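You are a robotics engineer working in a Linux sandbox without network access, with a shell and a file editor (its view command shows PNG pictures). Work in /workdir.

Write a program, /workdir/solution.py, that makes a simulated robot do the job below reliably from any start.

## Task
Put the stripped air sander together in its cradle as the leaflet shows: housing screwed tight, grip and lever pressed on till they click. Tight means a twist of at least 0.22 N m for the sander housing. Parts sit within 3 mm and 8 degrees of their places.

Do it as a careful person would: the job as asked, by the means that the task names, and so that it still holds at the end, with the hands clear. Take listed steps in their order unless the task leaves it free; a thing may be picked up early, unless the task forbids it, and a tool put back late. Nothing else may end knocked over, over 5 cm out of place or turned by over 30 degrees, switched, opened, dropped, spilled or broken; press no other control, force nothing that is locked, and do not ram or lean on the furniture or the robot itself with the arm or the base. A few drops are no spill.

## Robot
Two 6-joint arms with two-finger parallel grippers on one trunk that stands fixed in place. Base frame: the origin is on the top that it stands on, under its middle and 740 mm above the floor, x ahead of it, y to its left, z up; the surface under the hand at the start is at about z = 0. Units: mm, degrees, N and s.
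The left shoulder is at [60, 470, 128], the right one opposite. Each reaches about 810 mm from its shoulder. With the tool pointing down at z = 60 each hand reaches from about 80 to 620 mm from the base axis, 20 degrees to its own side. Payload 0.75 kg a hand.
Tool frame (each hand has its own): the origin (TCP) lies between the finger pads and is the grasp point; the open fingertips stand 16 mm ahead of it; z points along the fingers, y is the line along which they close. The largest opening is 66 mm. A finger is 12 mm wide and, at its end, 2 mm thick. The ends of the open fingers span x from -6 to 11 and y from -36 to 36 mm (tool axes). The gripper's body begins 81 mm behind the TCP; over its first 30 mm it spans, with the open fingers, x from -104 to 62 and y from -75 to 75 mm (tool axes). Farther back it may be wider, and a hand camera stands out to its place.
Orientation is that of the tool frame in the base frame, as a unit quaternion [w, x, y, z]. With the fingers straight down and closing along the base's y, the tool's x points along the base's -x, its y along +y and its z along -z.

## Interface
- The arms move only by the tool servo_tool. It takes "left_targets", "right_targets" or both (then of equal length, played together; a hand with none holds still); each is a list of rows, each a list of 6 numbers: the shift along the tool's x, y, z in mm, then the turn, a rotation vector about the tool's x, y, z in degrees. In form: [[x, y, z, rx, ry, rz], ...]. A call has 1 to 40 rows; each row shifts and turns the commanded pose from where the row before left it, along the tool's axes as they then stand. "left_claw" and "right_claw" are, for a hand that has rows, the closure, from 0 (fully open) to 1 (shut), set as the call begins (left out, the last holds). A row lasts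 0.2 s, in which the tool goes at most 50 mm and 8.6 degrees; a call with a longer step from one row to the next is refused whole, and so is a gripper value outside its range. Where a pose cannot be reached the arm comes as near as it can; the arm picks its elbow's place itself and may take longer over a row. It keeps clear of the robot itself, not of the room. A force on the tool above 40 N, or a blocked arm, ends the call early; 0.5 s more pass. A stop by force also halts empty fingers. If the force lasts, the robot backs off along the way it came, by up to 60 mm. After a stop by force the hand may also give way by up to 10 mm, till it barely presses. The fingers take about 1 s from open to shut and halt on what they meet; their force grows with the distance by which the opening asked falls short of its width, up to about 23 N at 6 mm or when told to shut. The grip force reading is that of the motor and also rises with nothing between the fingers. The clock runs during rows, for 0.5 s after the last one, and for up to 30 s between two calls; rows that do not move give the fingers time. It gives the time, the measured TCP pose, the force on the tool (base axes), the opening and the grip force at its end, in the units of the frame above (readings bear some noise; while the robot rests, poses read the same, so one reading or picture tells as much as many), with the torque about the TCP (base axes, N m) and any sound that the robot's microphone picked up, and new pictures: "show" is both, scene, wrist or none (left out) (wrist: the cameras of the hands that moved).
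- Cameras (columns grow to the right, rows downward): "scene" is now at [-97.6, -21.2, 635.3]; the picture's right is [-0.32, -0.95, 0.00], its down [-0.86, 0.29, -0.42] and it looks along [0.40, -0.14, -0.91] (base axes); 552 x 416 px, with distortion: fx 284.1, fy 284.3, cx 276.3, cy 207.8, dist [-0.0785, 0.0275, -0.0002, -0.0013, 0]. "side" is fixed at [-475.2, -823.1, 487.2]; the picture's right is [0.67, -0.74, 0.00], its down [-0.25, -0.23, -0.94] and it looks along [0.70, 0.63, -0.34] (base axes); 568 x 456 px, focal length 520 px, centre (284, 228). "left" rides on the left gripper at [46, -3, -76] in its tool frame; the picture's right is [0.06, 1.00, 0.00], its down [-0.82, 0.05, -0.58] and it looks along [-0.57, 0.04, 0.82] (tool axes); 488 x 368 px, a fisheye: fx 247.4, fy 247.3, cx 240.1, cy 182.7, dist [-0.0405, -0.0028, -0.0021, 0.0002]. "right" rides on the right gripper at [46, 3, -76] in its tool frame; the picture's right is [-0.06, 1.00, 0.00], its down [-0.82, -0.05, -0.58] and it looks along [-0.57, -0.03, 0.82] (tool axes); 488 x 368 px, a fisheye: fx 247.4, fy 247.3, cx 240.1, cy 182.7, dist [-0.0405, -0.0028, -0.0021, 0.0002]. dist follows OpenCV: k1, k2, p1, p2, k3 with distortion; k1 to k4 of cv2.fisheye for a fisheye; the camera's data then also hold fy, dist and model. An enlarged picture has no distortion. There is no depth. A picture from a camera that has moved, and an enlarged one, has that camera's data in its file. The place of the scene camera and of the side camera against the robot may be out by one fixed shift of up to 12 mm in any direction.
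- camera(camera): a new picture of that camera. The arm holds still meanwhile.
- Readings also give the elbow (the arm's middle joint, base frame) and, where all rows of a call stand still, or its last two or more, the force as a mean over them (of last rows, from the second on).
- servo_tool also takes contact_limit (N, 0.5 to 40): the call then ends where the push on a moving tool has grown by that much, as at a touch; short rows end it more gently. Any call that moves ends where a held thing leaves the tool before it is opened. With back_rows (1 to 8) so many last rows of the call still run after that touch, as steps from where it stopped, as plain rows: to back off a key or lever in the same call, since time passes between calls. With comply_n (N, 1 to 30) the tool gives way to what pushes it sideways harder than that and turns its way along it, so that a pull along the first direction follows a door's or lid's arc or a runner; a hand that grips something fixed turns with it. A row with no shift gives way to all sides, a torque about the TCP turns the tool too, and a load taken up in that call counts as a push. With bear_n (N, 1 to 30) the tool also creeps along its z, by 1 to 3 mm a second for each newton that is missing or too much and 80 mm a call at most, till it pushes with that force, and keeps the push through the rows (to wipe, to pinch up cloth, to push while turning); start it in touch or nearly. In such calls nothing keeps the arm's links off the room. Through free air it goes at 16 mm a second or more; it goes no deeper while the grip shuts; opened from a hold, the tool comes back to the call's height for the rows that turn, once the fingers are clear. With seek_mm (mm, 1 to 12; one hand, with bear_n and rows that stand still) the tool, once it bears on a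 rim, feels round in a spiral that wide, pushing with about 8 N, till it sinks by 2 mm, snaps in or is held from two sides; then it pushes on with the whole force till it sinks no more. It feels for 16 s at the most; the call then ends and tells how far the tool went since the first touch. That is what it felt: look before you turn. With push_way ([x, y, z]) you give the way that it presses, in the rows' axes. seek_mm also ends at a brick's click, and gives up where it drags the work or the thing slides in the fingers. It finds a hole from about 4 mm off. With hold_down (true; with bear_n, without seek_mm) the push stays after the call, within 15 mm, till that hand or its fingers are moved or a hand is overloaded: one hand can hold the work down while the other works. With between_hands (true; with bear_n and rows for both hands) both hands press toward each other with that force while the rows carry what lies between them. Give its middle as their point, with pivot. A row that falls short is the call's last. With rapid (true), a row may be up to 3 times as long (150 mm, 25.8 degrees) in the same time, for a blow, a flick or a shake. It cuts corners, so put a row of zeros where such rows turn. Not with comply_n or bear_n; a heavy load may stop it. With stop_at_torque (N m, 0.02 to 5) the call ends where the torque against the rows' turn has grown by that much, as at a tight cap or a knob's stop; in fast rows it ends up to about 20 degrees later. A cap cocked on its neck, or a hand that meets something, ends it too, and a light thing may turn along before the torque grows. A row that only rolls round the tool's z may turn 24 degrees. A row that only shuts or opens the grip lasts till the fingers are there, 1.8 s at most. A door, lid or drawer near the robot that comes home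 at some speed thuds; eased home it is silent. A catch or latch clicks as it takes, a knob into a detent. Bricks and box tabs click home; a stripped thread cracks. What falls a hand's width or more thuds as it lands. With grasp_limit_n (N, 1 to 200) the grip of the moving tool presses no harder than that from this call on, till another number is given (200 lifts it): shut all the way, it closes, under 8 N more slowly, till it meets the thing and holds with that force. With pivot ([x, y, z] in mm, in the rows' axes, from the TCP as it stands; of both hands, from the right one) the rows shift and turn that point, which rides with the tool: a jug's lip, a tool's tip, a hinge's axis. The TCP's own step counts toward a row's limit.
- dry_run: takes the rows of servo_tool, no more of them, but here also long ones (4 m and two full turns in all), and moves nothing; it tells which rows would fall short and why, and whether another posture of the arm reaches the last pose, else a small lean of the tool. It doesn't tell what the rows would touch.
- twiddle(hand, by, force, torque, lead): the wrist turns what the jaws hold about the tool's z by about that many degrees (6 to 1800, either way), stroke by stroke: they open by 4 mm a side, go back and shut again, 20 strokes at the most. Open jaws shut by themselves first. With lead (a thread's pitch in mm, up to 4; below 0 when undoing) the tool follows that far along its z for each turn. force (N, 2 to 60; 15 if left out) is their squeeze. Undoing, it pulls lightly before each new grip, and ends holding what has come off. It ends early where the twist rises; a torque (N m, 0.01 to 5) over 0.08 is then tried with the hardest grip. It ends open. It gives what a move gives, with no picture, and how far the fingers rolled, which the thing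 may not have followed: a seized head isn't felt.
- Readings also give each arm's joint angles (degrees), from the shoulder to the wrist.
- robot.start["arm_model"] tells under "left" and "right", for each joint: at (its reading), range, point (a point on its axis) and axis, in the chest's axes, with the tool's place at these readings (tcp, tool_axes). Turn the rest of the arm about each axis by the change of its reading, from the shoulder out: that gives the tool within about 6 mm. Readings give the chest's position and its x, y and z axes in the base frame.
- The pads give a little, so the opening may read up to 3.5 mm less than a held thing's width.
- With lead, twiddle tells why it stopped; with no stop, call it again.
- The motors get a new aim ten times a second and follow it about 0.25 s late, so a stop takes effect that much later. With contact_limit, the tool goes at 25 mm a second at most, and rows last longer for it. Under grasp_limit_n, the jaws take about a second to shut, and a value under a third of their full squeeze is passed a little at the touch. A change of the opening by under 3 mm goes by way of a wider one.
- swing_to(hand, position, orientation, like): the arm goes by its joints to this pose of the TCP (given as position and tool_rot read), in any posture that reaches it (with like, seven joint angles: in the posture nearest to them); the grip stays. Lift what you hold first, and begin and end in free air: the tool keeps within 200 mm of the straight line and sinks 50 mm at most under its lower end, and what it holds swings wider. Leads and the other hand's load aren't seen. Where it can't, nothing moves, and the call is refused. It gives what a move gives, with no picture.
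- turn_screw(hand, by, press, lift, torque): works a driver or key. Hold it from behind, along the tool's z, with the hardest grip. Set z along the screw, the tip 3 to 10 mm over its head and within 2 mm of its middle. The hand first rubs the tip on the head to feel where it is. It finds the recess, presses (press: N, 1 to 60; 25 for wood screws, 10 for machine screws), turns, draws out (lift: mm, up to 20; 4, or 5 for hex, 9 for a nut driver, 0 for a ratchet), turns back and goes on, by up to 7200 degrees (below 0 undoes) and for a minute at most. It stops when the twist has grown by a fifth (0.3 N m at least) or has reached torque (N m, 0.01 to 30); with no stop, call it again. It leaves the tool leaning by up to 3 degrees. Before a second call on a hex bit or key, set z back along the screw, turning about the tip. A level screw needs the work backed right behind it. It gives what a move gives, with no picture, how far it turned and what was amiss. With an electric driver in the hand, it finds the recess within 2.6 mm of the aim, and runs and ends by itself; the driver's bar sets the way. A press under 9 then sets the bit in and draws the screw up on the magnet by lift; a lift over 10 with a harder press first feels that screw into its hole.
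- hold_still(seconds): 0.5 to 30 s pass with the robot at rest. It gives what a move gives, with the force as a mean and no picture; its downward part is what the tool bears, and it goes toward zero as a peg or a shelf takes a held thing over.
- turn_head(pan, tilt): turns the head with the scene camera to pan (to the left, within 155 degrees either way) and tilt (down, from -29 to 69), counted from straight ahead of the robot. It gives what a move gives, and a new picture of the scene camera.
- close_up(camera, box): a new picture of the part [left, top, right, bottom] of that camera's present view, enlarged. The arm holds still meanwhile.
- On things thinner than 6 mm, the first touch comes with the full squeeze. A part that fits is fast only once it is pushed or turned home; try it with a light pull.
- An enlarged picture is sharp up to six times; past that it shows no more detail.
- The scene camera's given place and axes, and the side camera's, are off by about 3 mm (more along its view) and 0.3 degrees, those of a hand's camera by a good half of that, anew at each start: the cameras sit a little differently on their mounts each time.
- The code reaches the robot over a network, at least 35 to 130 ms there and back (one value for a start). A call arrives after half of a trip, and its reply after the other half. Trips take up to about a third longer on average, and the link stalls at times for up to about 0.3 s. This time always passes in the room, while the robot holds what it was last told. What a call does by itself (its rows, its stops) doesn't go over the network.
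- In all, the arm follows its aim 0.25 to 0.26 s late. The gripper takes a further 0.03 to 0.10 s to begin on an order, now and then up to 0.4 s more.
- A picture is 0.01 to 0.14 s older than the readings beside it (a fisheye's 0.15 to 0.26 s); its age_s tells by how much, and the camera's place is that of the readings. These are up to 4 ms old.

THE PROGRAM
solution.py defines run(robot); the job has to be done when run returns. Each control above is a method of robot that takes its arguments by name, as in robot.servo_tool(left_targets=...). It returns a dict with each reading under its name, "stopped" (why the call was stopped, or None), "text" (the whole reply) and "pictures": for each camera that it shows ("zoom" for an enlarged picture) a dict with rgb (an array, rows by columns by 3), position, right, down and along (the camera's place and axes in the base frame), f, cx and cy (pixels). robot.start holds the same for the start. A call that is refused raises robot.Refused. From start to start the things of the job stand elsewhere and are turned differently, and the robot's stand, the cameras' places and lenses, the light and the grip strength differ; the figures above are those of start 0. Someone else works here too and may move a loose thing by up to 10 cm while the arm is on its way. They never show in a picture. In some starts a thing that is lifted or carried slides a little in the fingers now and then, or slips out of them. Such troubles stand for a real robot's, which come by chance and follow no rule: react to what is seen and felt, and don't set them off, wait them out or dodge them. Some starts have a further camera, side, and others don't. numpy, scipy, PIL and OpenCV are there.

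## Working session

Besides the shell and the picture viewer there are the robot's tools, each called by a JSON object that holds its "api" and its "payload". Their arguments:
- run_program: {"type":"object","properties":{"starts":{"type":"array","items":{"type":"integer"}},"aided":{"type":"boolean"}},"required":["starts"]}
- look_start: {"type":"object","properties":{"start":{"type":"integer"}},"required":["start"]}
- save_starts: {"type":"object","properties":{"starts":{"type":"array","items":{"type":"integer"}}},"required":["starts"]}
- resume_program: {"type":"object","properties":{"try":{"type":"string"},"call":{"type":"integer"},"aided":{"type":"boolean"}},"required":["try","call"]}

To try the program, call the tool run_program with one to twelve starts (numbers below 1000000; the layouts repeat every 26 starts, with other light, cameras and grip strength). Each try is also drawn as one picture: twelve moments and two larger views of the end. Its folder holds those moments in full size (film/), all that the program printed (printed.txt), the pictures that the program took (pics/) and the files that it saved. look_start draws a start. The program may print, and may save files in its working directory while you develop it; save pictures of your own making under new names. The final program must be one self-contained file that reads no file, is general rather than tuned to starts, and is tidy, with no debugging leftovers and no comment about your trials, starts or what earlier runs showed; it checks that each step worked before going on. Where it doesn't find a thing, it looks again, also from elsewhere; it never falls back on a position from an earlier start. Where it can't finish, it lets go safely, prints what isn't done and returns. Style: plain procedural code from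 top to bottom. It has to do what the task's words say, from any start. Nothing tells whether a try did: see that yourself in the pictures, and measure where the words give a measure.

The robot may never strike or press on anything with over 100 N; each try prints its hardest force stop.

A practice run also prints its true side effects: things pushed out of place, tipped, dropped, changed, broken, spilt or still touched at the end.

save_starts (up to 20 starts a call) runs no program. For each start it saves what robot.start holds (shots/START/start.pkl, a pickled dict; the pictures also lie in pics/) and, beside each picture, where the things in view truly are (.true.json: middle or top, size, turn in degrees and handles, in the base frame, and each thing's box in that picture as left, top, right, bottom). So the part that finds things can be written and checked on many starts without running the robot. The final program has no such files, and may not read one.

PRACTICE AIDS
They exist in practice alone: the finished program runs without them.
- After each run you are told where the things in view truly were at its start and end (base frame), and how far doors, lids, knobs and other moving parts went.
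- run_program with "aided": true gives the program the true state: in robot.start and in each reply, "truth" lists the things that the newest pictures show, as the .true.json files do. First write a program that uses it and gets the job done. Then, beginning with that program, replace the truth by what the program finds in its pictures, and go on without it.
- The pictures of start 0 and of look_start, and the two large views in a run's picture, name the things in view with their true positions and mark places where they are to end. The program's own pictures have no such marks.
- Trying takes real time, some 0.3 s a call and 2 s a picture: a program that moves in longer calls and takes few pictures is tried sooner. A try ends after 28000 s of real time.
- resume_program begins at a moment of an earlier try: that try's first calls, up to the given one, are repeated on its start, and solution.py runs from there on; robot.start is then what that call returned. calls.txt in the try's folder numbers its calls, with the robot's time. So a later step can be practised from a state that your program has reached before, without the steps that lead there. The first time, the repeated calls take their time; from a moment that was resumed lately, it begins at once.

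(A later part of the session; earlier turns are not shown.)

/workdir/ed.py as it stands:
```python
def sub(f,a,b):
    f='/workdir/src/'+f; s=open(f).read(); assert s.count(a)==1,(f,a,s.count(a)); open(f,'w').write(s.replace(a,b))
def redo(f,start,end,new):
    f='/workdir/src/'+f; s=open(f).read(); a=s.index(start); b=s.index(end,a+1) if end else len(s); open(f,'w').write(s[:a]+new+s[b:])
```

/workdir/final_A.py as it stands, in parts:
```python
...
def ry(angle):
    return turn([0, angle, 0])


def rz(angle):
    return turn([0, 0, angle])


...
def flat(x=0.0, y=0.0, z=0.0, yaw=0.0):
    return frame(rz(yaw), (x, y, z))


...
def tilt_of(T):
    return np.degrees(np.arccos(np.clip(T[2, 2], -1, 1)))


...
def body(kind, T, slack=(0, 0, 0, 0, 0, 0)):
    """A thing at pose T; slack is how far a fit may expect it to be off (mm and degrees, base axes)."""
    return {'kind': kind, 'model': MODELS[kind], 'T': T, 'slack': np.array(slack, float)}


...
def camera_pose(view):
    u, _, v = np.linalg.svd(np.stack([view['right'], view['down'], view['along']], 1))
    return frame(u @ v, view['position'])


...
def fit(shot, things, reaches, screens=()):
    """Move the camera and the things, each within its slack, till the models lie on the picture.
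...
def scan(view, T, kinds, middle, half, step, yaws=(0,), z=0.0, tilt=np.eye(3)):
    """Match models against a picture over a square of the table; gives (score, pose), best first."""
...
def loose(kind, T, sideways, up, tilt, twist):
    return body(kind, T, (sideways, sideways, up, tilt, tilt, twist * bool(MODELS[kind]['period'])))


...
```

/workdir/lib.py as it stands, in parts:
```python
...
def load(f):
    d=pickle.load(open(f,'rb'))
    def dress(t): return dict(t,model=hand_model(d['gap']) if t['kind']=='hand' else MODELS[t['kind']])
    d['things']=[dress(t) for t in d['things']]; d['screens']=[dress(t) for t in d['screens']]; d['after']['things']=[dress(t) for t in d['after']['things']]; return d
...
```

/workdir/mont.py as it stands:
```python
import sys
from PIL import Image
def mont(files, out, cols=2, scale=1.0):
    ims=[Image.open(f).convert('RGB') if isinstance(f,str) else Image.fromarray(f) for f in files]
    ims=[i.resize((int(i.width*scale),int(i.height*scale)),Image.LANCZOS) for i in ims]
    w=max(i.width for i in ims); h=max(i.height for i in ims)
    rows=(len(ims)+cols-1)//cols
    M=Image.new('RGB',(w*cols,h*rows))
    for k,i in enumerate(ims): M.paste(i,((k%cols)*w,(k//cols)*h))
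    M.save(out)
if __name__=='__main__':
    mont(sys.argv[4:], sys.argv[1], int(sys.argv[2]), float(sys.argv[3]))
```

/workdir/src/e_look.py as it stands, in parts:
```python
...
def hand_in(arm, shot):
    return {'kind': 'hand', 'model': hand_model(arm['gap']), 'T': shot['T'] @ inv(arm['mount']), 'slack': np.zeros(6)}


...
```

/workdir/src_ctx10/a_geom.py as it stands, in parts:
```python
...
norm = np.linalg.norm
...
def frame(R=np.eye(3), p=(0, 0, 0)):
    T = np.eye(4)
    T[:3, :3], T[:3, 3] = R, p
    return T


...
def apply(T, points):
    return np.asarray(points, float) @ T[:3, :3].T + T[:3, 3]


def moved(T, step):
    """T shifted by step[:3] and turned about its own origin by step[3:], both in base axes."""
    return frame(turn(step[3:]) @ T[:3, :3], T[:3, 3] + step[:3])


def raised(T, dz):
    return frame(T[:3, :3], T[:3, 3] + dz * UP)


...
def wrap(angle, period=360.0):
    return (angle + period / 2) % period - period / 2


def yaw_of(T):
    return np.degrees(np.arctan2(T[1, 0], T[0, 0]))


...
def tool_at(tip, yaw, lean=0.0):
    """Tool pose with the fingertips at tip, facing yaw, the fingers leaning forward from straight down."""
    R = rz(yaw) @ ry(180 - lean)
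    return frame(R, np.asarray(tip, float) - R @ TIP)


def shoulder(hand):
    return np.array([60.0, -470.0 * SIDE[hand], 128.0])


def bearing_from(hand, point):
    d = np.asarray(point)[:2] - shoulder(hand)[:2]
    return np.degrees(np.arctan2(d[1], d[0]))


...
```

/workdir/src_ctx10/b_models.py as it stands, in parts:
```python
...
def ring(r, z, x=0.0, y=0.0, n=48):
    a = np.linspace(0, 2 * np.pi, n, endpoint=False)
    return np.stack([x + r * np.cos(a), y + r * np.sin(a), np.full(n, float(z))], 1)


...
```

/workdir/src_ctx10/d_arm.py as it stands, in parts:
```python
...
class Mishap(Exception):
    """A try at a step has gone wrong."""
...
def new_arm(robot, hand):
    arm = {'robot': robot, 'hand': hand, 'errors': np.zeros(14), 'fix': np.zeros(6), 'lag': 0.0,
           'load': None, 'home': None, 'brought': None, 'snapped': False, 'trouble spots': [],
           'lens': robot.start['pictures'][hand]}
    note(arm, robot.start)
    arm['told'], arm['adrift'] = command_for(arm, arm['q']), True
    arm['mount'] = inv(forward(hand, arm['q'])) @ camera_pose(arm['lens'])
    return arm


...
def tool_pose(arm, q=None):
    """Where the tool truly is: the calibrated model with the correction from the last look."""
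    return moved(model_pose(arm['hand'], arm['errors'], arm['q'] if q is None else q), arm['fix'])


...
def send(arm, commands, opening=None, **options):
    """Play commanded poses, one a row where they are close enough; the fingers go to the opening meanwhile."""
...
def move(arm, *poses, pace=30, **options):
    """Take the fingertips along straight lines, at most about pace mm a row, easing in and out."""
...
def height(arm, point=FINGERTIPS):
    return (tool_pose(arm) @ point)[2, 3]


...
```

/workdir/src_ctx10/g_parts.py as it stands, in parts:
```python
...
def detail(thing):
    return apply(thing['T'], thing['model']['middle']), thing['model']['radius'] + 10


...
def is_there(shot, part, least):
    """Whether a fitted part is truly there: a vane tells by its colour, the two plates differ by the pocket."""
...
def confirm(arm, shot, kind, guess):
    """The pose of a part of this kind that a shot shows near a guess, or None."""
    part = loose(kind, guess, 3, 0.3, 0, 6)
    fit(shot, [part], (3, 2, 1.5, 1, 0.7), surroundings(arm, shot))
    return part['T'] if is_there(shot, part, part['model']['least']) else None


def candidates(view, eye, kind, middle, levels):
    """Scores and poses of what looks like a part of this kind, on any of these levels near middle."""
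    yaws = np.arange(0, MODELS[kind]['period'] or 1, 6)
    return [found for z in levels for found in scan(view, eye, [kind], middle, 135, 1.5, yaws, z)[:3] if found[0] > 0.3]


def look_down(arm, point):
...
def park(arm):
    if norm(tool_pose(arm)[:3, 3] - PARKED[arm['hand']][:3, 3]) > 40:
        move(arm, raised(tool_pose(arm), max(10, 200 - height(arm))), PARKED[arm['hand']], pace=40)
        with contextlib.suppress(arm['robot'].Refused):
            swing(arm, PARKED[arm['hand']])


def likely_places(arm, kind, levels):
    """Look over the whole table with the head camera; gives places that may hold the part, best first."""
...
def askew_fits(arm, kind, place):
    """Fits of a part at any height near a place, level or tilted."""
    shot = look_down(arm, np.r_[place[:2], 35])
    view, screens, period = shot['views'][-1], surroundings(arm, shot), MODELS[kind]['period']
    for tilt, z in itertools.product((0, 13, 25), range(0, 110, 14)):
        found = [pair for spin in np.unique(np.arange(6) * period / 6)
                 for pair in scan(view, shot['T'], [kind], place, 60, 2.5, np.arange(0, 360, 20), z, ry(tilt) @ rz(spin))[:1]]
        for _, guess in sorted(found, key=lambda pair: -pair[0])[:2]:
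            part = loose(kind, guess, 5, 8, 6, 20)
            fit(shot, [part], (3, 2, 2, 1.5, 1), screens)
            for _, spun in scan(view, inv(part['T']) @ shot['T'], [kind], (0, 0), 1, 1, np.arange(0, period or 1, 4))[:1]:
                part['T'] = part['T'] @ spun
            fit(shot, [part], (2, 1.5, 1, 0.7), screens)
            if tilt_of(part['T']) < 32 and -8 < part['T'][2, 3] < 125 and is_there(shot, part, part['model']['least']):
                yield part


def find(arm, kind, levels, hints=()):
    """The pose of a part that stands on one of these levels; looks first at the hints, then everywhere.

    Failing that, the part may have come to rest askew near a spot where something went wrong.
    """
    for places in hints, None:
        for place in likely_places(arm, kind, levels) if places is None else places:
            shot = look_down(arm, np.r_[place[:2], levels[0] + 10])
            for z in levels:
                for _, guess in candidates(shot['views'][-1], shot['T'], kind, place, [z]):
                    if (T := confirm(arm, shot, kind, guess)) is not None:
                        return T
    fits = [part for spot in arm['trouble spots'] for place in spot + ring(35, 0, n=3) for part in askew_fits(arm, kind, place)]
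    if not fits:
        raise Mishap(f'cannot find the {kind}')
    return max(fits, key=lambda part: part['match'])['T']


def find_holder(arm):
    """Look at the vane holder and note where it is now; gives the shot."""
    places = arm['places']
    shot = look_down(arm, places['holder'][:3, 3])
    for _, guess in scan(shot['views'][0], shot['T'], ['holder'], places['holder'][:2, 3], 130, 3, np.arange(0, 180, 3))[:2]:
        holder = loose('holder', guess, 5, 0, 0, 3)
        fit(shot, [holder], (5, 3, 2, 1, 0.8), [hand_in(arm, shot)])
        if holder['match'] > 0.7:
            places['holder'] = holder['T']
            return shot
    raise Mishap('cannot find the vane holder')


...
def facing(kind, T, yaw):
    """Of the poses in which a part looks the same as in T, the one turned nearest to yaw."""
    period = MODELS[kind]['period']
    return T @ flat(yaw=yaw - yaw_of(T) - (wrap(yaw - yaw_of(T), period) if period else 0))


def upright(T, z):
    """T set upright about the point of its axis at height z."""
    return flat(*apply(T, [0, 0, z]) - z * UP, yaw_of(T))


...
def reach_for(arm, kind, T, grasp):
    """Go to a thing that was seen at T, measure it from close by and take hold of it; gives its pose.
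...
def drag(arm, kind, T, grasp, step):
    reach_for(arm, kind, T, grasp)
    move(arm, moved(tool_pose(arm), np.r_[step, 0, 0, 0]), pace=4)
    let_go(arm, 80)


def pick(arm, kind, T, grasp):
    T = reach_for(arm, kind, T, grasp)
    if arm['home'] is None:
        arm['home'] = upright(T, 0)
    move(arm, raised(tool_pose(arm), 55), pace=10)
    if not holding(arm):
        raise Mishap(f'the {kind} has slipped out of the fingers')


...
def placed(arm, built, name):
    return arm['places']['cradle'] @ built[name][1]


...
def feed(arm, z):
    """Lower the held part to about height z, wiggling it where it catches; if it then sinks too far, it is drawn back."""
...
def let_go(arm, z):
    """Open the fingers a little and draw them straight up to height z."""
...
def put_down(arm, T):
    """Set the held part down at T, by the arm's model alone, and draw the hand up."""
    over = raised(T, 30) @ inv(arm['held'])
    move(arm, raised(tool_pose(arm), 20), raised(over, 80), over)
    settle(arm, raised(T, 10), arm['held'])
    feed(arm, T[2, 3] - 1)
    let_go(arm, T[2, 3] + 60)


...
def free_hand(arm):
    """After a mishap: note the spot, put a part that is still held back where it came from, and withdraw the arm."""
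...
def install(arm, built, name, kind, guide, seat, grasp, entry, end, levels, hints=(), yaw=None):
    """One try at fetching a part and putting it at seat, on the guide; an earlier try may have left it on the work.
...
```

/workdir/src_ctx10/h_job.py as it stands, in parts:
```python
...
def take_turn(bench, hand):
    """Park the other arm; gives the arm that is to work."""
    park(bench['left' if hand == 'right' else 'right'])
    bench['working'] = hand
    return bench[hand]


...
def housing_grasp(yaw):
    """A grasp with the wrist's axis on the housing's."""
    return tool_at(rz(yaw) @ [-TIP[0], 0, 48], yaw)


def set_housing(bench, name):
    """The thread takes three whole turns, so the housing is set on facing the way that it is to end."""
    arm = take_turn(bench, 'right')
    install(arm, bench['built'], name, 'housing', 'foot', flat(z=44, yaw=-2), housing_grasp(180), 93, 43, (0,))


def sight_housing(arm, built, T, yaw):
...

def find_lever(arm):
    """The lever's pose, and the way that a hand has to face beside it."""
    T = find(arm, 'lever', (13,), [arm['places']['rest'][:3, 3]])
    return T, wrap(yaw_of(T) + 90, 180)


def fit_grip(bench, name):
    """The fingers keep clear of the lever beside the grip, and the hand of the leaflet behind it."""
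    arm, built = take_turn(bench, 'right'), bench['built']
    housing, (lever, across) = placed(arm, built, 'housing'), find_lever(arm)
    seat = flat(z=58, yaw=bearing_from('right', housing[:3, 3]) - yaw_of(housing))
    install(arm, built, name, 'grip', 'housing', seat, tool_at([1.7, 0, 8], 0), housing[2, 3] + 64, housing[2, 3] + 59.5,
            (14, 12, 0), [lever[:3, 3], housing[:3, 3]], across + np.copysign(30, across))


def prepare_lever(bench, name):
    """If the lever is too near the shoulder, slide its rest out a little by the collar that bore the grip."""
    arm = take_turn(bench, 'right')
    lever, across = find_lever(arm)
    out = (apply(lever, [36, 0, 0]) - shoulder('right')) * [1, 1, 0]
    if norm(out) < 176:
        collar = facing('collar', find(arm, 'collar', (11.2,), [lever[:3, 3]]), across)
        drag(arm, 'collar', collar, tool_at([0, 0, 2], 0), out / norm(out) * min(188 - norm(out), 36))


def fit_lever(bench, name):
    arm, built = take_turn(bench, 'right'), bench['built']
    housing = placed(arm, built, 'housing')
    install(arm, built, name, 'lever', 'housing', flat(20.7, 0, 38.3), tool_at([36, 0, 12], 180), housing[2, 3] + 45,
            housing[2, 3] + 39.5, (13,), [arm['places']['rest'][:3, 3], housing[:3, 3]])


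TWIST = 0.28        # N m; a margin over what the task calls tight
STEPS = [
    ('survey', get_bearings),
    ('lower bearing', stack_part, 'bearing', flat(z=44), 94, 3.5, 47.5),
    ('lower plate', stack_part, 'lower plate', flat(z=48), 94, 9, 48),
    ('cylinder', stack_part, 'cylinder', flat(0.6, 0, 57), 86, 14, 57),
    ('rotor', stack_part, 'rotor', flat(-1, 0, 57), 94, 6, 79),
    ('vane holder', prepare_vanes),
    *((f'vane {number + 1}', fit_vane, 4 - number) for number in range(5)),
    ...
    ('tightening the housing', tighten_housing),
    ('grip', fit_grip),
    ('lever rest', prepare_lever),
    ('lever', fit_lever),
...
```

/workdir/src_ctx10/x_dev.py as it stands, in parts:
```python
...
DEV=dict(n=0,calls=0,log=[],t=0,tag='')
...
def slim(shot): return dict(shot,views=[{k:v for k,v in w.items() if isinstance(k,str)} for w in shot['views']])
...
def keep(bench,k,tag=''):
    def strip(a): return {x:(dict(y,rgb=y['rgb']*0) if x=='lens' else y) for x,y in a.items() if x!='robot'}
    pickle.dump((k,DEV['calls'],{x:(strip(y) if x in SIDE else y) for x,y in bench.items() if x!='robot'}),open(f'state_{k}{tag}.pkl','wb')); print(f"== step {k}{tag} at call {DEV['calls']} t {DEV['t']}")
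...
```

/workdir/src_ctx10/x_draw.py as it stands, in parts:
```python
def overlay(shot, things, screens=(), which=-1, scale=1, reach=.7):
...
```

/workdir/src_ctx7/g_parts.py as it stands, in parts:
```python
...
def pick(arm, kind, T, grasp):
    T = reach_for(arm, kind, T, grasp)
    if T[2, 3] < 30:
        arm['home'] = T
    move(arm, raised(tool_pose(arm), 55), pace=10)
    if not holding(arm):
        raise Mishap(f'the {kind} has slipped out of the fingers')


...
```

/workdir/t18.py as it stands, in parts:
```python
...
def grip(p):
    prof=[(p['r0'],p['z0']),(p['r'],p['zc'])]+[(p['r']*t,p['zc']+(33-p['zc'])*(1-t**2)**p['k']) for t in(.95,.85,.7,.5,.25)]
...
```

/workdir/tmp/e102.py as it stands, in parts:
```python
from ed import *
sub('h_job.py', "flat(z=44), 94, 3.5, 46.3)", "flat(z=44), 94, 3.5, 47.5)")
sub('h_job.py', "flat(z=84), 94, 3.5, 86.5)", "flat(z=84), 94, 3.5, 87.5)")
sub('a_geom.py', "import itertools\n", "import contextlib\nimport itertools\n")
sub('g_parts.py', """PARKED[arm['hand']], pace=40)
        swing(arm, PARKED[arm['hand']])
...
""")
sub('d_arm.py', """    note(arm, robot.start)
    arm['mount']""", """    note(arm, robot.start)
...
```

```bash
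cd /workdir && python3 - <<'EOF'
import json,glob
for s in (19,45,71,97,123,149,5):
    seen={}
    for f in glob.glob(f'shots/{s}/pics/*.true.json'):
        d=json.load(open(f))
        for t in (d if isinstance(d,list) else d.get('things',d)):
            n=t.get('name') or t.get('label')
            if any(k in n for k in('lever','grip')): seen[n]={k:v for k,v in t.items() if k not in('name','box','label')}
    print(s); [print('   ',n,v) for n,v in sorted(seen.items())]
EOF
ls runs/046_start17/pics | sed -n '135,190p' | grep png | tr '\n' ' '
```

```text
19
    lever rest {'centre': [224.0, -502.0, 28.0], 'size': [130.0, 120.0, 55.0], 'yaw': -78.0, 'tilt': 0, 'foot_top_z': [0.0, 55.0]}
    paddle lever {'centre': [201.0, -502.0, 24.0], 'size': [88.0, 38.0, 48.0], 'yaw': -86.0, 'tilt': 39, 'foot_top_z': [-23.0, 71.0]}
    palm grip {'centre': [254.0, -496.0, 24.0], 'size': [58.0, 58.0, 19.0], 'yaw': -79.0, 'tilt': 0, 'foot_top_z': [14.0, 33.0]}
45
    lever rest {'centre': [224.0, -502.0, 28.0], 'size': [130.0, 120.0, 55.0], 'yaw': -78.0, 'tilt': 0, 'foot_top_z': [0.0, 55.0]}
    paddle lever {'centre': [201.0, -502.0, 24.0], 'size': [88.0, 38.0, 48.0], 'yaw': -86.0, 'tilt': 39, 'foot_top_z': [-23.0, 71.0]}
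    palm grip {'centre': [254.0, -496.0, 24.0], 'size': [58.0, 58.0, 19.0], 'yaw': -79.0, 'tilt': 0, 'foot_top_z': [14.0, 33.0]}
71
    lever rest {'centre': [224.0, -502.0, 28.0], 'size': [130.0, 120.0, 55.0], 'yaw': -78.0, 'tilt': 0, 'foot_top_z': [0.0, 55.0]}
    paddle lever {'centre': [201.0, -502.0, 24.0], 'size': [88.0, 38.0, 48.0], 'yaw': -86.0, 'tilt': 39, 'foot_top_z': [-23.0, 71.0]}
    palm grip {'centre': [254.0, -496.0, 24.0], 'size': [58.0, 58.0, 19.0], 'yaw': -79.0, 'tilt': 0, 'foot_top_z': [14.0, 33.0]}
97
    lever rest {'centre': [224.0, -502.0, 28.0], 'size': [130.0, 120.0, 55.0], 'yaw': -78.0, 'tilt': 0, 'foot_top_z': [0.0, 55.0]}
    paddle lever {'centre': [201.0, -502.0, 24.0], 'size': [88.0, 38.0, 48.0], 'yaw': -86.0, 'tilt': 39, 'foot_top_z': [-23.0, 71.0]}
    palm grip {'centre': [254.0, -496.0, 24.0], 'size': [58.0, 58.0, 19.0], 'yaw': -79.0, 'tilt': 0, 'foot_top_z': [14.0, 33.0]}
123
    lever rest {'centre': [224.0, -502.0, 28.0], 'size': [130.0, 120.0, 55.0], 'yaw': -78.0, 'tilt': 0, 'foot_top_z': [0.0, 55.0]}
    paddle lever {'centre': [201.0, -502.0, 24.0], 'size': [88.0, 38.0, 48.0], 'yaw': -86.0, 'tilt': 39, 'foot_top_z': [-23.0, 71.0]}
    palm grip {'centre': [254.0, -496.0, 24.0], 'size': [58.0, 58.0, 19.0], 'yaw': -79.0, 'tilt': 0, 'foot_top_z': [14.0, 33.0]}
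149
    lever rest {'centre': [224.0, -502.0, 28.0], 'size': [130.0, 120.0, 55.0], 'yaw': -78.0, 'tilt': 0, 'foot_top_z': [0.0, 55.0]}
    paddle lever {'centre': [201.0, -502.0, 24.0], 'size': [88.0, 38.0, 48.0], 'yaw': -86.0, 'tilt': 39, 'foot_top_z': [-23.0, 71.0]}
    palm grip {'centre': [254.0, -496.0, 24.0], 'size': [58.0, 58.0, 19.0], 'yaw': -79.0, 'tilt': 0, 'foot_top_z': [14.0, 33.0]}
5
    paddle lever {'centre': [228.0, -459.0, 36.0], 'size': [88.0, 38.0, 48.0], 'yaw': -94.0, 'tilt': 0, 'foot_top_z': [13.0, 60.0]}
    palm grip {'centre': [296.0, -464.0, 24.0], 'size': [58.0, 58.0, 19.0], 'yaw': -94.0, 'tilt': 0, 'foot_top_z': [14.0, 33.0]}
215_zoom.png 218_left.png 219_zoom.png 221_left.png 222_zoom.png 239_left.png 240_zoom.png 242_left.png 243_zoom.png 246_scene.png 247_zoom.png 248_zoom.png 249_zoom.png 250_zoom.png 251_zoom.png 252_zoom.png 253_zoom.png 254_zoom.png 256_left.png 257_zoom.png 259_left.png 260_zoom.png 263_left.png 264_zoom.png 266_left.png 267_zoom.png 270_left.png 271_zoom.png 
```

```bash
cd /workdir && python3 mont.py tmp/a.png 4 0.8 runs/046_start17/pics/{215_zoom,219_zoom,222_zoom,240_zoom,257_zoom,260_zoom,264_zoom,267_zoom}.png; for s in 13 20 21 23; do echo $s; awk '{print $1,$2,$4}' runs/046_start$s/calls.txt | grep -B3 -A1 swing_to | tr '\n' ';' | cut -c1-100; echo; done >/dev/null
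```

```text
(no output)
```

View /workdir/tmp/a.png

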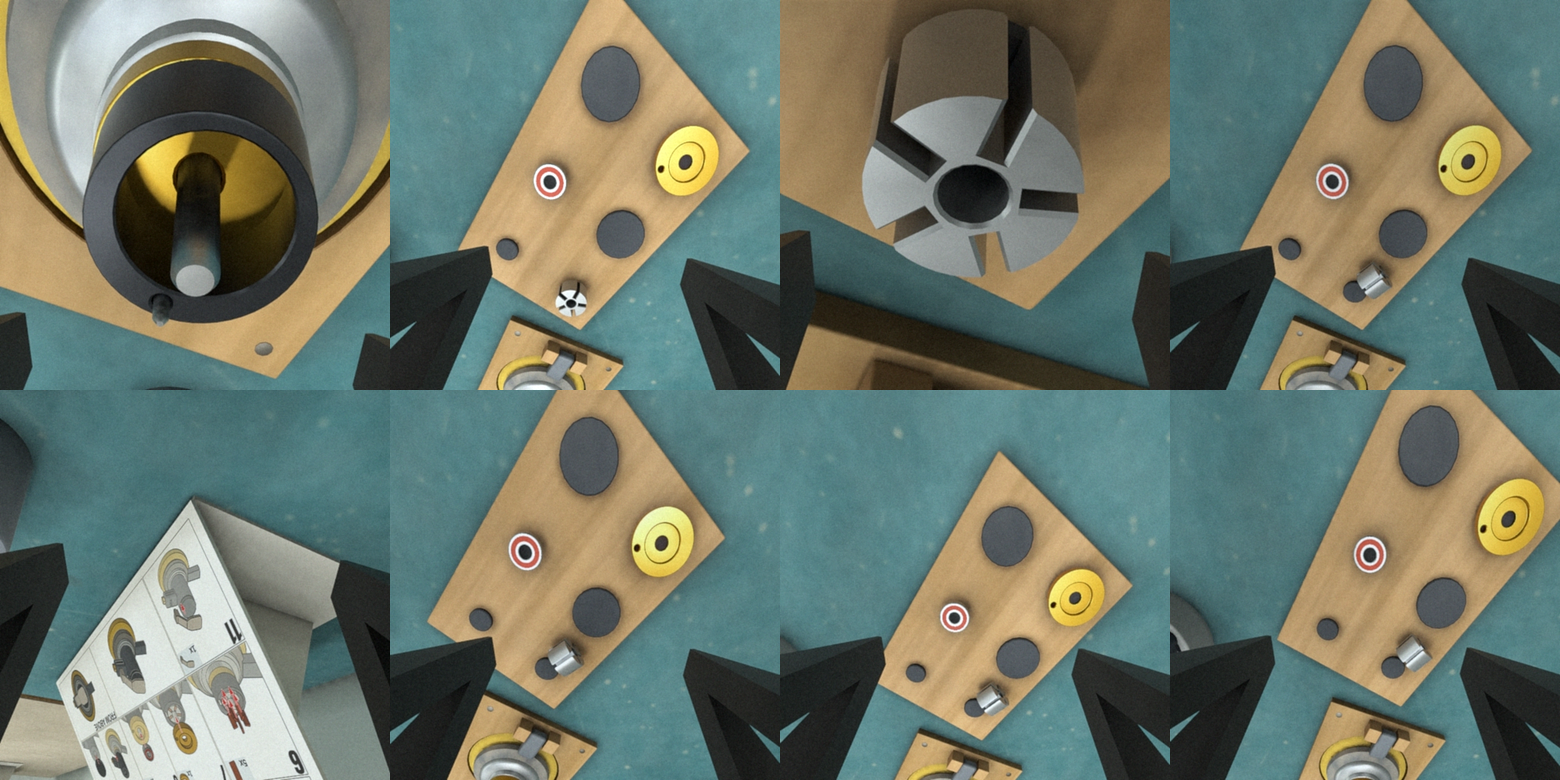

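```bash
cd /workdir
cat src/x_draw.py; cat > tmp/l1.py <<'EOF'
from lib import *
def pic(f):
    d=json.load(open(f+'.json')); d={k:(np.array(v) if isinstance(v,list) else v) for k,v in d.items()}; d['rgb']=np.array(Image.open(f+'.png').convert('RGB')); return d
if __name__=='__main__':
    v=pic('runs/046_start19/pics/013_zoom'); print({k:x for k,x in v.items() if k!='rgb'})
    shot={'views':[v],'T':camera_pose(v),'slack':np.array([15,15,10,3,3,3.])}
    rest=body('rest',flat(224,-502,0,-78)); fit(shot,[rest],(15,10,8,6,4,2,1,1)); print(rest['match']); shot['slack']=np.zeros(6)
    t0=time.time(); res=[]
    for tilt in (25,40):
      for spin in range(0,360,45):
        for z in (-5,10):
          for s,g in scan(v,shot['T'],['lever'],(200,-500),40,2.5,np.arange(0,360,10),z,ry(tilt)@rz(spin))[:1]:
            p=loose('lever',g,5,8,8,20); fit(shot,[p],(4,3,2,2,1.5,1,.7)); res.append((p['match'],s,tilt,spin,z,p))
    res.sort(key=lambda r:-r[0]); print(time.time()-t0)
    for r in res[:6]: print(np.round(r[:5],2),r[5]['T'][:3,3],r[5]['T'][:3,0],r[5]['T'][:3,1],r[5]['T'][:3,2],tilt_of(r[5]['T']))
    Image.fromarray(overlay(shot,[res[0][5],rest],[],-1,2,.7)).save('tmp/a.png')
EOF
PYTHONPATH=. python3 tmp/l1.py
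```

```text
def overlay(shot, things, screens=(), which=-1, scale=1, reach=.7):
    view=shot['views'][which]; im=cv2.resize(view['rgb'],None,fx=scale,fy=scale,interpolation=cv2.INTER_CUBIC)
    for t in things:
        P,Tn,col,_=visible_edges(t,shot['T'][:3,3],[*things,*screens])
        if len(P)<3: continue
        miss,rate,sc,inside,good=find_edges(view,shot['T'],P,Tn,col,reach); ok=good&(abs(miss)<2.2*(.06+.35/sc))
        for u,i,o in zip(project(view,shot['T'],P),inside,ok):
            if i: cv2.circle(im,tuple(int(x) for x in ((u+.5)*scale-.5)*16),14,(0,255,0) if o else (255,0,255),-1,cv2.LINE_AA,4)
    return imTraceback (most recent call last):
  File "/workdir/tmp/l1.py", line 1, in <module>
    from lib import *
  File "/workdir/lib.py", line 5, in <module>
    for f in sorted(glob.glob("/workdir/src/[a-h]_*.py")): exec(compile(open(f).read(),f,'exec'))
                                                           ~~~~^^^^^^^^^^^^^^^^^^^^^^^^^^^^^^^^^^
  File "/workdir/src/a_geom.py", line 10, in <module>
    import cv2
ModuleNotFoundError: No module named 'cv2'
```

View /workdir/tmp/a.png

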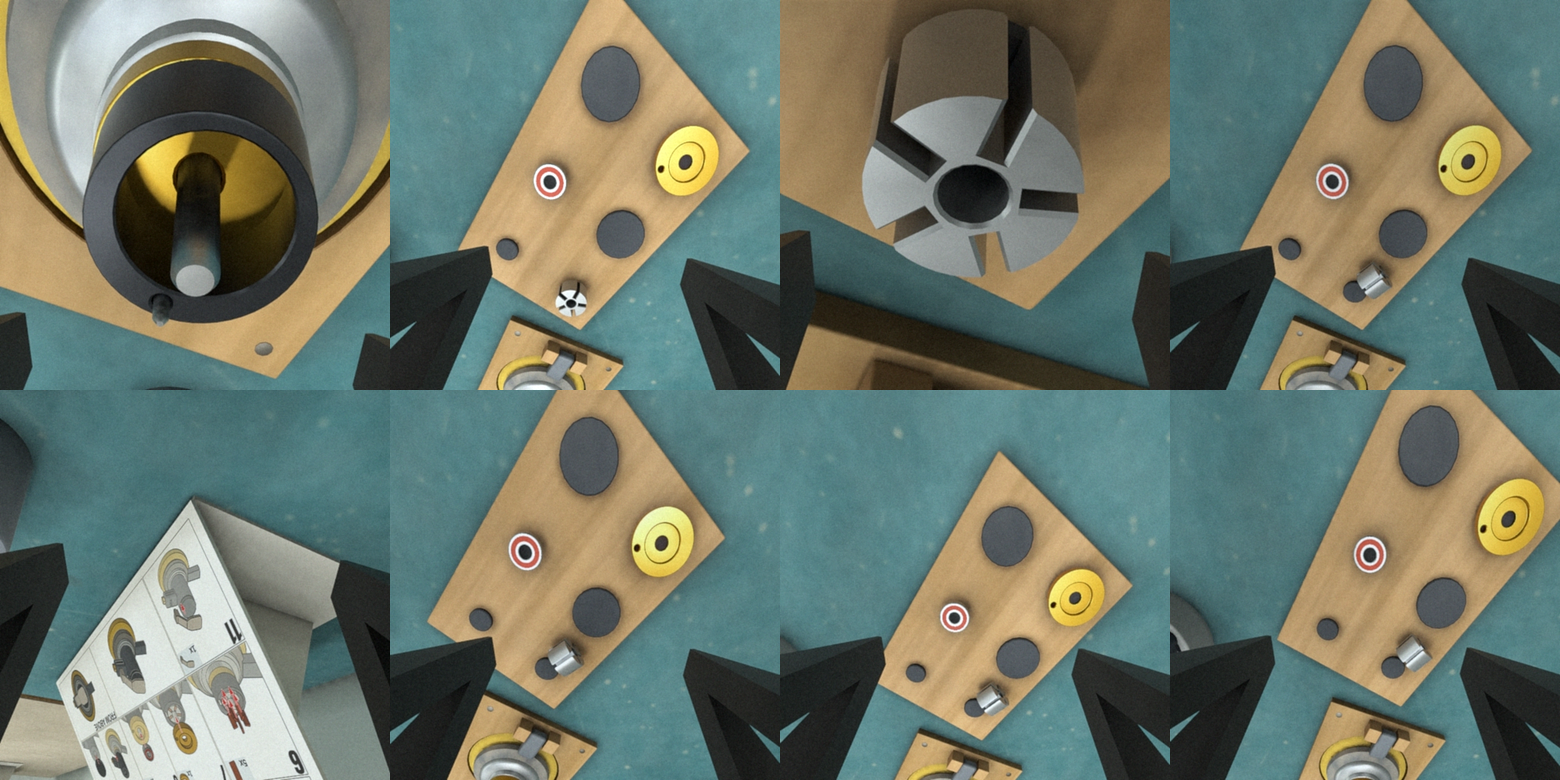

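```bash
cd /workdir && PYTHONPATH=$PYTHONPATH:. python3 tmp/l1.py && cp tmp/a.png tmp/b.png; cat src/t_vane.py src/y_drop.py
```

```text
{'position': array([ 212.6, -492.4,  277. ]), 'right': array([ 0.22,  0.97, -0.01]), 'down': array([ 0.89, -0.2 ,  0.42]), 'along': array([ 0.41, -0.1 , -0.91]), 'f': 376.1, 'cx': 249.7, 'cy': 412.0, 'age_s': 0.194}
0.944
15.499788999557495
[  0.9   0.6  25.  225.   -5. ] [ 191.   -511.41    5.56] [ 0.05 -0.9   0.44] [ 0.91 -0.14 -0.4 ] [0.42 0.42 0.8 ] 36.539827197178184
[  0.9    0.55  25.   225.    10.  ] [ 190.95 -511.4     5.77] [ 0.05 -0.89  0.44] [ 0.91 -0.14 -0.4 ] [0.42 0.42 0.8 ] 36.63344391169477
[  0.9    0.51  40.   225.    -5.  ] [ 190.79 -511.41    5.71] [ 0.05 -0.89  0.44] [ 0.9  -0.15 -0.4 ] [0.42 0.42 0.8 ] 36.806672551861936
[  0.9    0.52  40.   225.    10.  ] [ 190.76 -511.42    5.94] [ 0.05 -0.89  0.44] [ 0.9  -0.15 -0.4 ] [0.43 0.42 0.8 ] 36.913688217921305
[  0.64   0.55  25.   180.    -5.  ] [ 239.54 -474.85   -0.56] [-0.2   0.96  0.19] [-0.97 -0.22  0.08] [ 0.12 -0.17  0.98] 11.69428974186598
[  0.64   0.48  40.   135.    -5.  ] [ 209.94 -532.34  -11.82] [ 0.2  -0.94  0.28] [0.79 0.33 0.52] [-0.58  0.12  0.8 ] 36.60732528442713

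import random
def vane_truth(arm,label):
    arm['robot'].camera(camera='right'); p=apply(tool_pose(arm),TIP)
    v=[t for t in DEV.get('truth',[]) if t['name']=='rotor vane']; t=min(v,key=lambda t:norm(np.array(t['centre'])-p)) if v else None
    print('TRUTH',label,t and (t['centre'],t['tilt'],t['yaw']),'believed',arm['load'] and (apply(tool_pose(arm)@arm['held'],MODELS[arm['load']]['middle']),round(tilt_of(tool_pose(arm)@arm['held']),1)),'q',arm['q'].round())
_let_go0=let_go
def let_go(arm,z):
    l=arm['load']
    if l: vane_truth(arm,'before release')
    _let_go0(arm,z)
    if l: vane_truth(arm,'after release')
_rp=rusty_patches
def rusty_patches(shot,middle):
    H=DEV['bench']['right']['places']['holder']; e=shot['T'][:3,3]
    return [p for p in _rp(shot,middle) if min(norm(behind(e,p,24)[:2]-apply(H,[x,0,0])[:2]) for x in range(-64,65,32))>6]
def drop_vane(bench,name,n):
    arm=take_turn(bench,'right'); R=random.Random(n+int(arm['places']['holder'][0,3]*100))
    T=find_vane(arm); T=facing('vane',T,bearing_from('right',T[:3,3])); pick(arm,'vane',T,tool_at([2,0,15.5],0,-15))
    f=R.choice([0,.15,.3,.45,.6,.75]); goal=placed(arm,bench['built'],'foot')[:3,3]; d=(goal-T[:3,3])*f; d[2]=40*f
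    move(arm,moved(tool_pose(arm),np.r_[d,0,0,0])@flat(yaw=R.uniform(-40,40))); arm['load']=None; send(arm,[raised(arm['told'],4*k) for k in (1,2,3)],20)
    free_hand(arm); arm['robot'].camera(camera='scene'); print('DROPPED',[(t['centre'],t['tilt'],t['yaw']) for t in DEV['truth'] if t['name']=='rotor vane' and t['centre'][2]!=21 and t['centre'][1]>-600])
def save_vane(bench,name):
    arm=take_turn(bench,'right'); T=stand_vane(arm); pick(arm,'vane',T,tool_at([2,0,15.5],0,-15)); vane_truth(arm,'final'); print('SAVED')
    move(arm,tool_at([250,-450,160],0),tool_at([250,-680,160],0),tool_at([250,-680,20],0)); set_fingers(arm,20); arm['load']=None; move(arm,tool_at([250,-680,200],0)); arm['trouble spots']=[]
STEPS=[STEPS[0],STEPS[5],('drop a',drop_vane,1),('save a',save_vane),('drop b',drop_vane,2),('save b',save_vane),('drop c',drop_vane,3),('save c',save_vane)][:6]

def try_step(bench,name,step,*details):
    for _ in range(3):
        try: step(bench,name,*details); bench['right'].update(home=None); return True
        except (Mishap,bench['robot'].Refused) as m: print(f'{name}: {m}'); free_hand(bench['right'])
    return False
import random
_send0,_take0,_try1,_feed0,_free0=send,take_hold,try_step,feed,free_hand
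def plan(robot):
    seed=int(sum(abs(v) for v in robot.start['pictures']['scene']['position'])*1000); R=random.Random(seed); DEV['R']=R
    a,b=R.random()<.5,R.random()<.5
    DEV['drops']={15,17}|({1,2} if b else {3,4})|({R.randint(6,10)} if a else {11,12})|({13} if R.random()<.5 else set())
    DEV['skip']={14}|({11,12} if a else {5,6,7,8,9,10}); print('plan',DEV['drops'])
def take_hold(arm,kind,*a):
    _take0(arm,kind,*a)
    if DEV['k'] in DEV['drops'] and kind not in('holder','collar'): DEV['drops'].discard(DEV['k']); DEV['fuse']=DEV['R'].randint(4,42); DEV['rows']=0
def drop(arm,rest):
    kind=arm['load']; at=(tool_pose(arm)@arm['held'])[:3,3]; n=DEV.pop('fuse'); arm['load']=None
    _send0(arm,(list(rest)+[arm['told'] if not len(rest) else rest[-1]]*3)[:3],min(arm['gap']+7,66))
    DEV['dropped']=(kind,at,DEV['rows']); raise Mishap(f"DROP {kind}")
def send(arm,commands,opening=None,**o):
    if 'fuse' in DEV and arm['load']:
        n=DEV['fuse']-DEV['rows']
        if n<len(commands):
            if n>0: _send0(arm,commands[:n]); DEV['rows']+=n
            drop(arm,commands[max(n,0):])
        DEV['rows']+=len(commands)
    return _send0(arm,commands,opening,**o)
def feed(arm,z):
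    if 'fuse' in DEV: drop(arm,[])
    return _feed0(arm,z)
NAME={'bearing':'bearing','lower plate':'plate','upper plate':'plate'}
def free_hand(arm):
    _free0(arm)
    if 'dropped' in DEV:
        kind,at,n=DEV.pop('dropped'); r=DEV['robot']; k=DEV['k']
        v=r.camera(camera='scene')['pictures']['scene']; z=enlarge(r,'scene',v,camera_pose(v),np.r_[at[:2],30],110); Image.fromarray(z['rgb']).save(f'drop_{k}.png')
        near=[t for t in DEV.get('truth',[]) if NAME.get(kind,kind) in t['name'] and 'rest' not in t['name'] and 'holder' not in t['name']]
        print('DROPPED',k,kind,'row',n,'from',at.round(),[{x:y for x,y in t.items() if x not in('box','handles','name')} for t in near]); keep(DEV['bench'],k,'d')
def try_step(bench,name,step,*details):
    k=NAMES.index(name)
    if k==0: plan(bench['robot'])
    if k in DEV['skip']: return True
    DEV['bench'],DEV['k']=bench,k; keep(bench,k)
    for attempt in range(4):
        try: step(bench,name,*details); print('OK',name,attempt); DEV['sum'].append(f'{k}ok{attempt}'*bool(attempt)); bench[bench['working']].update(home=None,snapped=False); break
        except Exception as e:
            print(f'{name}: {e!r}'); DEV.pop('fuse',None)
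            try: free_hand(bench[bench['working']])
            except Exception as e: print('free',repr(e))
    else: DEV['sum'].append(f'{k}FAIL'); bench[bench['working']].update(brought=None,home=None)
    return True
```

```bash
cd /workdir && cat > tmp/e104.py <<'EOF'
from ed import *
sub('d_arm.py', "'snapped': False, 'trouble spots': [],\n", "'snapped': False, 'trouble spots': [], 'laid': {},\n")
sub('g_parts.py', """    part = loose(kind, guess, 3, 0.3, 0, 6)
""", """    part = loose(kind, guess, 3, 0.3, 0, 6) if tilt_of(guess) < 1 else loose(kind, guess, 3, 2, 2, 6)
""")
sub('g_parts.py', "itertools.product((0, 13, 25), range(0, 110, 14))", "itertools.product((0, 13, 28), range(0, 110, 14))")
sub('g_parts.py', "if tilt_of(part['T']) < 32 and -8 < part['T'][2, 3] < 125 and is_there(shot, part, part['model']['least']):",
    "if tilt_of(part['T']) < 45 and 0 < detail(part)[0][2] < 150 and is_there(shot, part, part['model']['least']):")
redo('g_parts.py', "def find(arm, kind, levels, hints=()):", "def find_holder(arm):", '''def find_askew(arm, kind, spots):
    """The pose of a part that has come to rest askew near one of these spots."""
    best = {'match': 0}
    for place in (place for spot in spots for place in spot + ring(35, 0, n=3)):
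        best = max([best, *askew_fits(arm, kind, place)], key=lambda part: part['match'])
        if best['match'] > 0.85:
            break
    if not best['match']:
        raise Mishap(f'cannot find the {kind}')
    return best['T']


def find(arm, kind, levels, hints=()):
    """The pose of a part that stands on one of these levels.

    Looks where the hand has laid it, then at the hints, then everywhere.  Failing that, the part may
    lie askew near a spot where something went wrong, or near its place.
    """
    if (laid := arm['laid'].get(kind)) is not None:
        if (T := confirm(arm, look_down(arm, laid[:3, 3]), kind, laid)) is not None:
            return T
    for places in hints, None:
        for place in likely_places(arm, kind, levels) if places is None else places:
            shot = look_down(arm, np.r_[place[:2], levels[0] + 10])
            for z in levels:
                for _, guess in candidates(shot['views'][-1], shot['T'], kind, place, [z]):
                    if (T := confirm(arm, shot, kind, guess)) is not None:
                        return T
    return find_askew(arm, kind, [*arm['trouble spots'][::-1], *hints[:1]])


''')
sub('g_parts.py', "        arm['home'] = upright(T, 0)\n", "        arm['home'] = T\n")
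sub('g_parts.py', """    feed(arm, T[2, 3] - 1)
    let_go(arm, T[2, 3] + 60)
""", """    arm['laid'][arm['load']] = T
    feed(arm, T[2, 3] - 1)
    let_go(arm, height(arm) + 55)
""")
sub('h_job.py', """housing_grasp(180), 93, 43, (0,))
""", """housing_grasp(180), 93, 43, (0,))
    bench['clearing'] = arm['home'][:2, 3]
""")
redo('h_job.py', "def find_lever(arm):", "TWIST = 0.28", '''def find_lever(arm):
    return find(arm, 'lever', (13,), [arm['places']['rest'][:3, 3]])


def across_rest(arm):
    """The way that a hand has to face beside the lever's post."""
    return wrap(yaw_of(arm['places']['rest']) + 90, 180)


def secure_lever(bench, name):
    """A lever that is off its post would fall when the grip is lifted: stand it on its peg and paddle where the housing was."""
    arm = take_turn(bench, 'right')
    T, spot = find_lever(arm), bench['clearing']
    if tilt_of(T) > 6 and norm(T[:2, 3] - spot) > 40:
        arm['home'] = flat(*spot, 0, bearing_from('right', spot) + 180) @ frame(ry(-30), (0, 0, -15.9))
        pick(arm, 'lever', T, LEVER_GRASP)
        put_down(arm, arm['home'])


def fit_grip(bench, name):
    """The fingers keep clear of the lever beside the grip, and the hand of the leaflet behind it."""
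    arm, built = take_turn(bench, 'right'), bench['built']
    housing, across = placed(arm, built, 'housing'), across_rest(arm)
    seat = flat(z=58, yaw=bearing_from('right', housing[:3, 3]) - yaw_of(housing))
    install(arm, built, name, 'grip', 'housing', seat, tool_at([1.7, 0, 8], 0), housing[2, 3] + 64, housing[2, 3] + 59.5,
            (14, 12, 0), [arm['places']['rest'][:3, 3], housing[:3, 3]], across + np.copysign(30, across))


def prepare_lever(bench, name):
    """If the lever is too near the shoulder, slide its rest out a little by the collar that bore the grip."""
    arm = take_turn(bench, 'right')
    lever = find_lever(arm)
    out = (apply(lever, [36, 0, 0]) - shoulder('right')) * [1, 1, 0]
    if norm(out) < 176:
        collar = facing('collar', find(arm, 'collar', (11.2,), [lever[:3, 3]]), across_rest(arm))
        drag(arm, 'collar', collar, tool_at([0, 0, 2], 0), out / norm(out) * min(188 - norm(out), 36))


def fit_lever(bench, name):
    arm, built = take_turn(bench, 'right'), bench['built']
    housing = placed(arm, built, 'housing')
    install(arm, built, name, 'lever', 'housing', flat(20.7, 0, 38.3), LEVER_GRASP, housing[2, 3] + 45,
            housing[2, 3] + 39.5, (13,), [arm['places']['rest'][:3, 3], housing[:3, 3]])


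LEVER_GRASP = tool_at([36, 0, 12], 180)
''')
sub('h_job.py', "    ('grip', fit_grip),\n", "    ('securing the lever', secure_lever),\n    ('grip', fit_grip),\n")
EOF
PYTHONPATH=$PYTHONPATH:. python3 tmp/e104.py; cat > src/t_top.py <<'EOF'
import random
def tru(arm,name):
    arm['robot'].camera(camera='scene'); v=[t for t in DEV['truth'] if t['name']==name]
    return v[0] if v else None
def record(bench,arm,name,tag):
    park(arm); t=tru(arm,name); print('LANDED',tag,t and (t['centre'],t['tilt'],t['yaw'])); keep(bench,DEV['k'],'d')
    R=random.Random(1)
    for j in range(2 if t else 0):
        p=np.array(t['centre'])+[R.uniform(-45,45),R.uniform(-45,45),0]; shot=look_down(arm,np.r_[p[:2],25])
        pickle.dump(dict(shot=slim(shot),truth=t,place=p,places=arm['places'],hand=hand_in(arm,shot)['T'],gap=arm['gap']),open(f'{tag}_{j}.pkl','wb'))
    park(arm)
def odd(bench):
    if 'odd' not in DEV: t=tru(bench['right'],'paddle lever'); DEV['odd']=t['tilt']>10; DEV['R']=random.Random(int(bench['right']['places']['holder'][0,3]*100))
    return DEV['odd']
def lay_rotor(bench,name):
    if odd(bench): return
    arm=take_turn(bench,'left'); R=DEV['R']; T=find(arm,'rotor',(18,),[arm['places']['tray'][:3,3]]); b=bearing_from('left',T[:3,3])
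    T=facing('rotor',T,b); pick(arm,'rotor',T,tool_at([0,0,11],0,-15))
    goal=apply(arm['places']['tray'],[R.choice([-40,40]),0,12+19]) if R.random()<.7 else np.r_[apply(arm['places']['tray'],[0,0,0])[:2]+[150,-40],19]
    put_down(arm,flat(*goal,b+R.uniform(-100,100))@frame(ry(-60))@flat(z=-11)); record(bench,arm,'slotted rotor','rotor')
def drop_lever(bench,name):
    if odd(bench): return
    arm=take_turn(bench,'right'); R=DEV['R']; T=find_lever(arm); reach_for(arm,'lever',T,LEVER_GRASP)
    h=R.choice([15,30,45,55,55,55]); f=R.choice([0,.2,.5]) if h==55 else 0
    move(arm,raised(tool_pose(arm),h),pace=10); d=(placed(arm,bench['built'],'foot')[:3,3]-T[:3,3])*f; d[2]=60*f
    if f: move(arm,moved(tool_pose(arm),np.r_[d,0,0,0]))
    arm['load']=None; send(arm,[raised(arm['told'],3*k) for k in (1,2,3)],32); free_hand(arm); print('from',h,f); record(bench,arm,'paddle lever','lever')
def when_odd(step):
    return lambda bench,name: step(bench,name) if odd(bench) else None
STEPS=[STEPS[0],('lay rotor',lay_rotor),('drop lever',drop_lever)]+[(s[0],when_odd(s[1])) for s in STEPS if s[0] in('housing','securing the lever','grip','lever rest','lever')]
EOF
python3 build.py src/t_top.py
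```

```text
1664 lines
```

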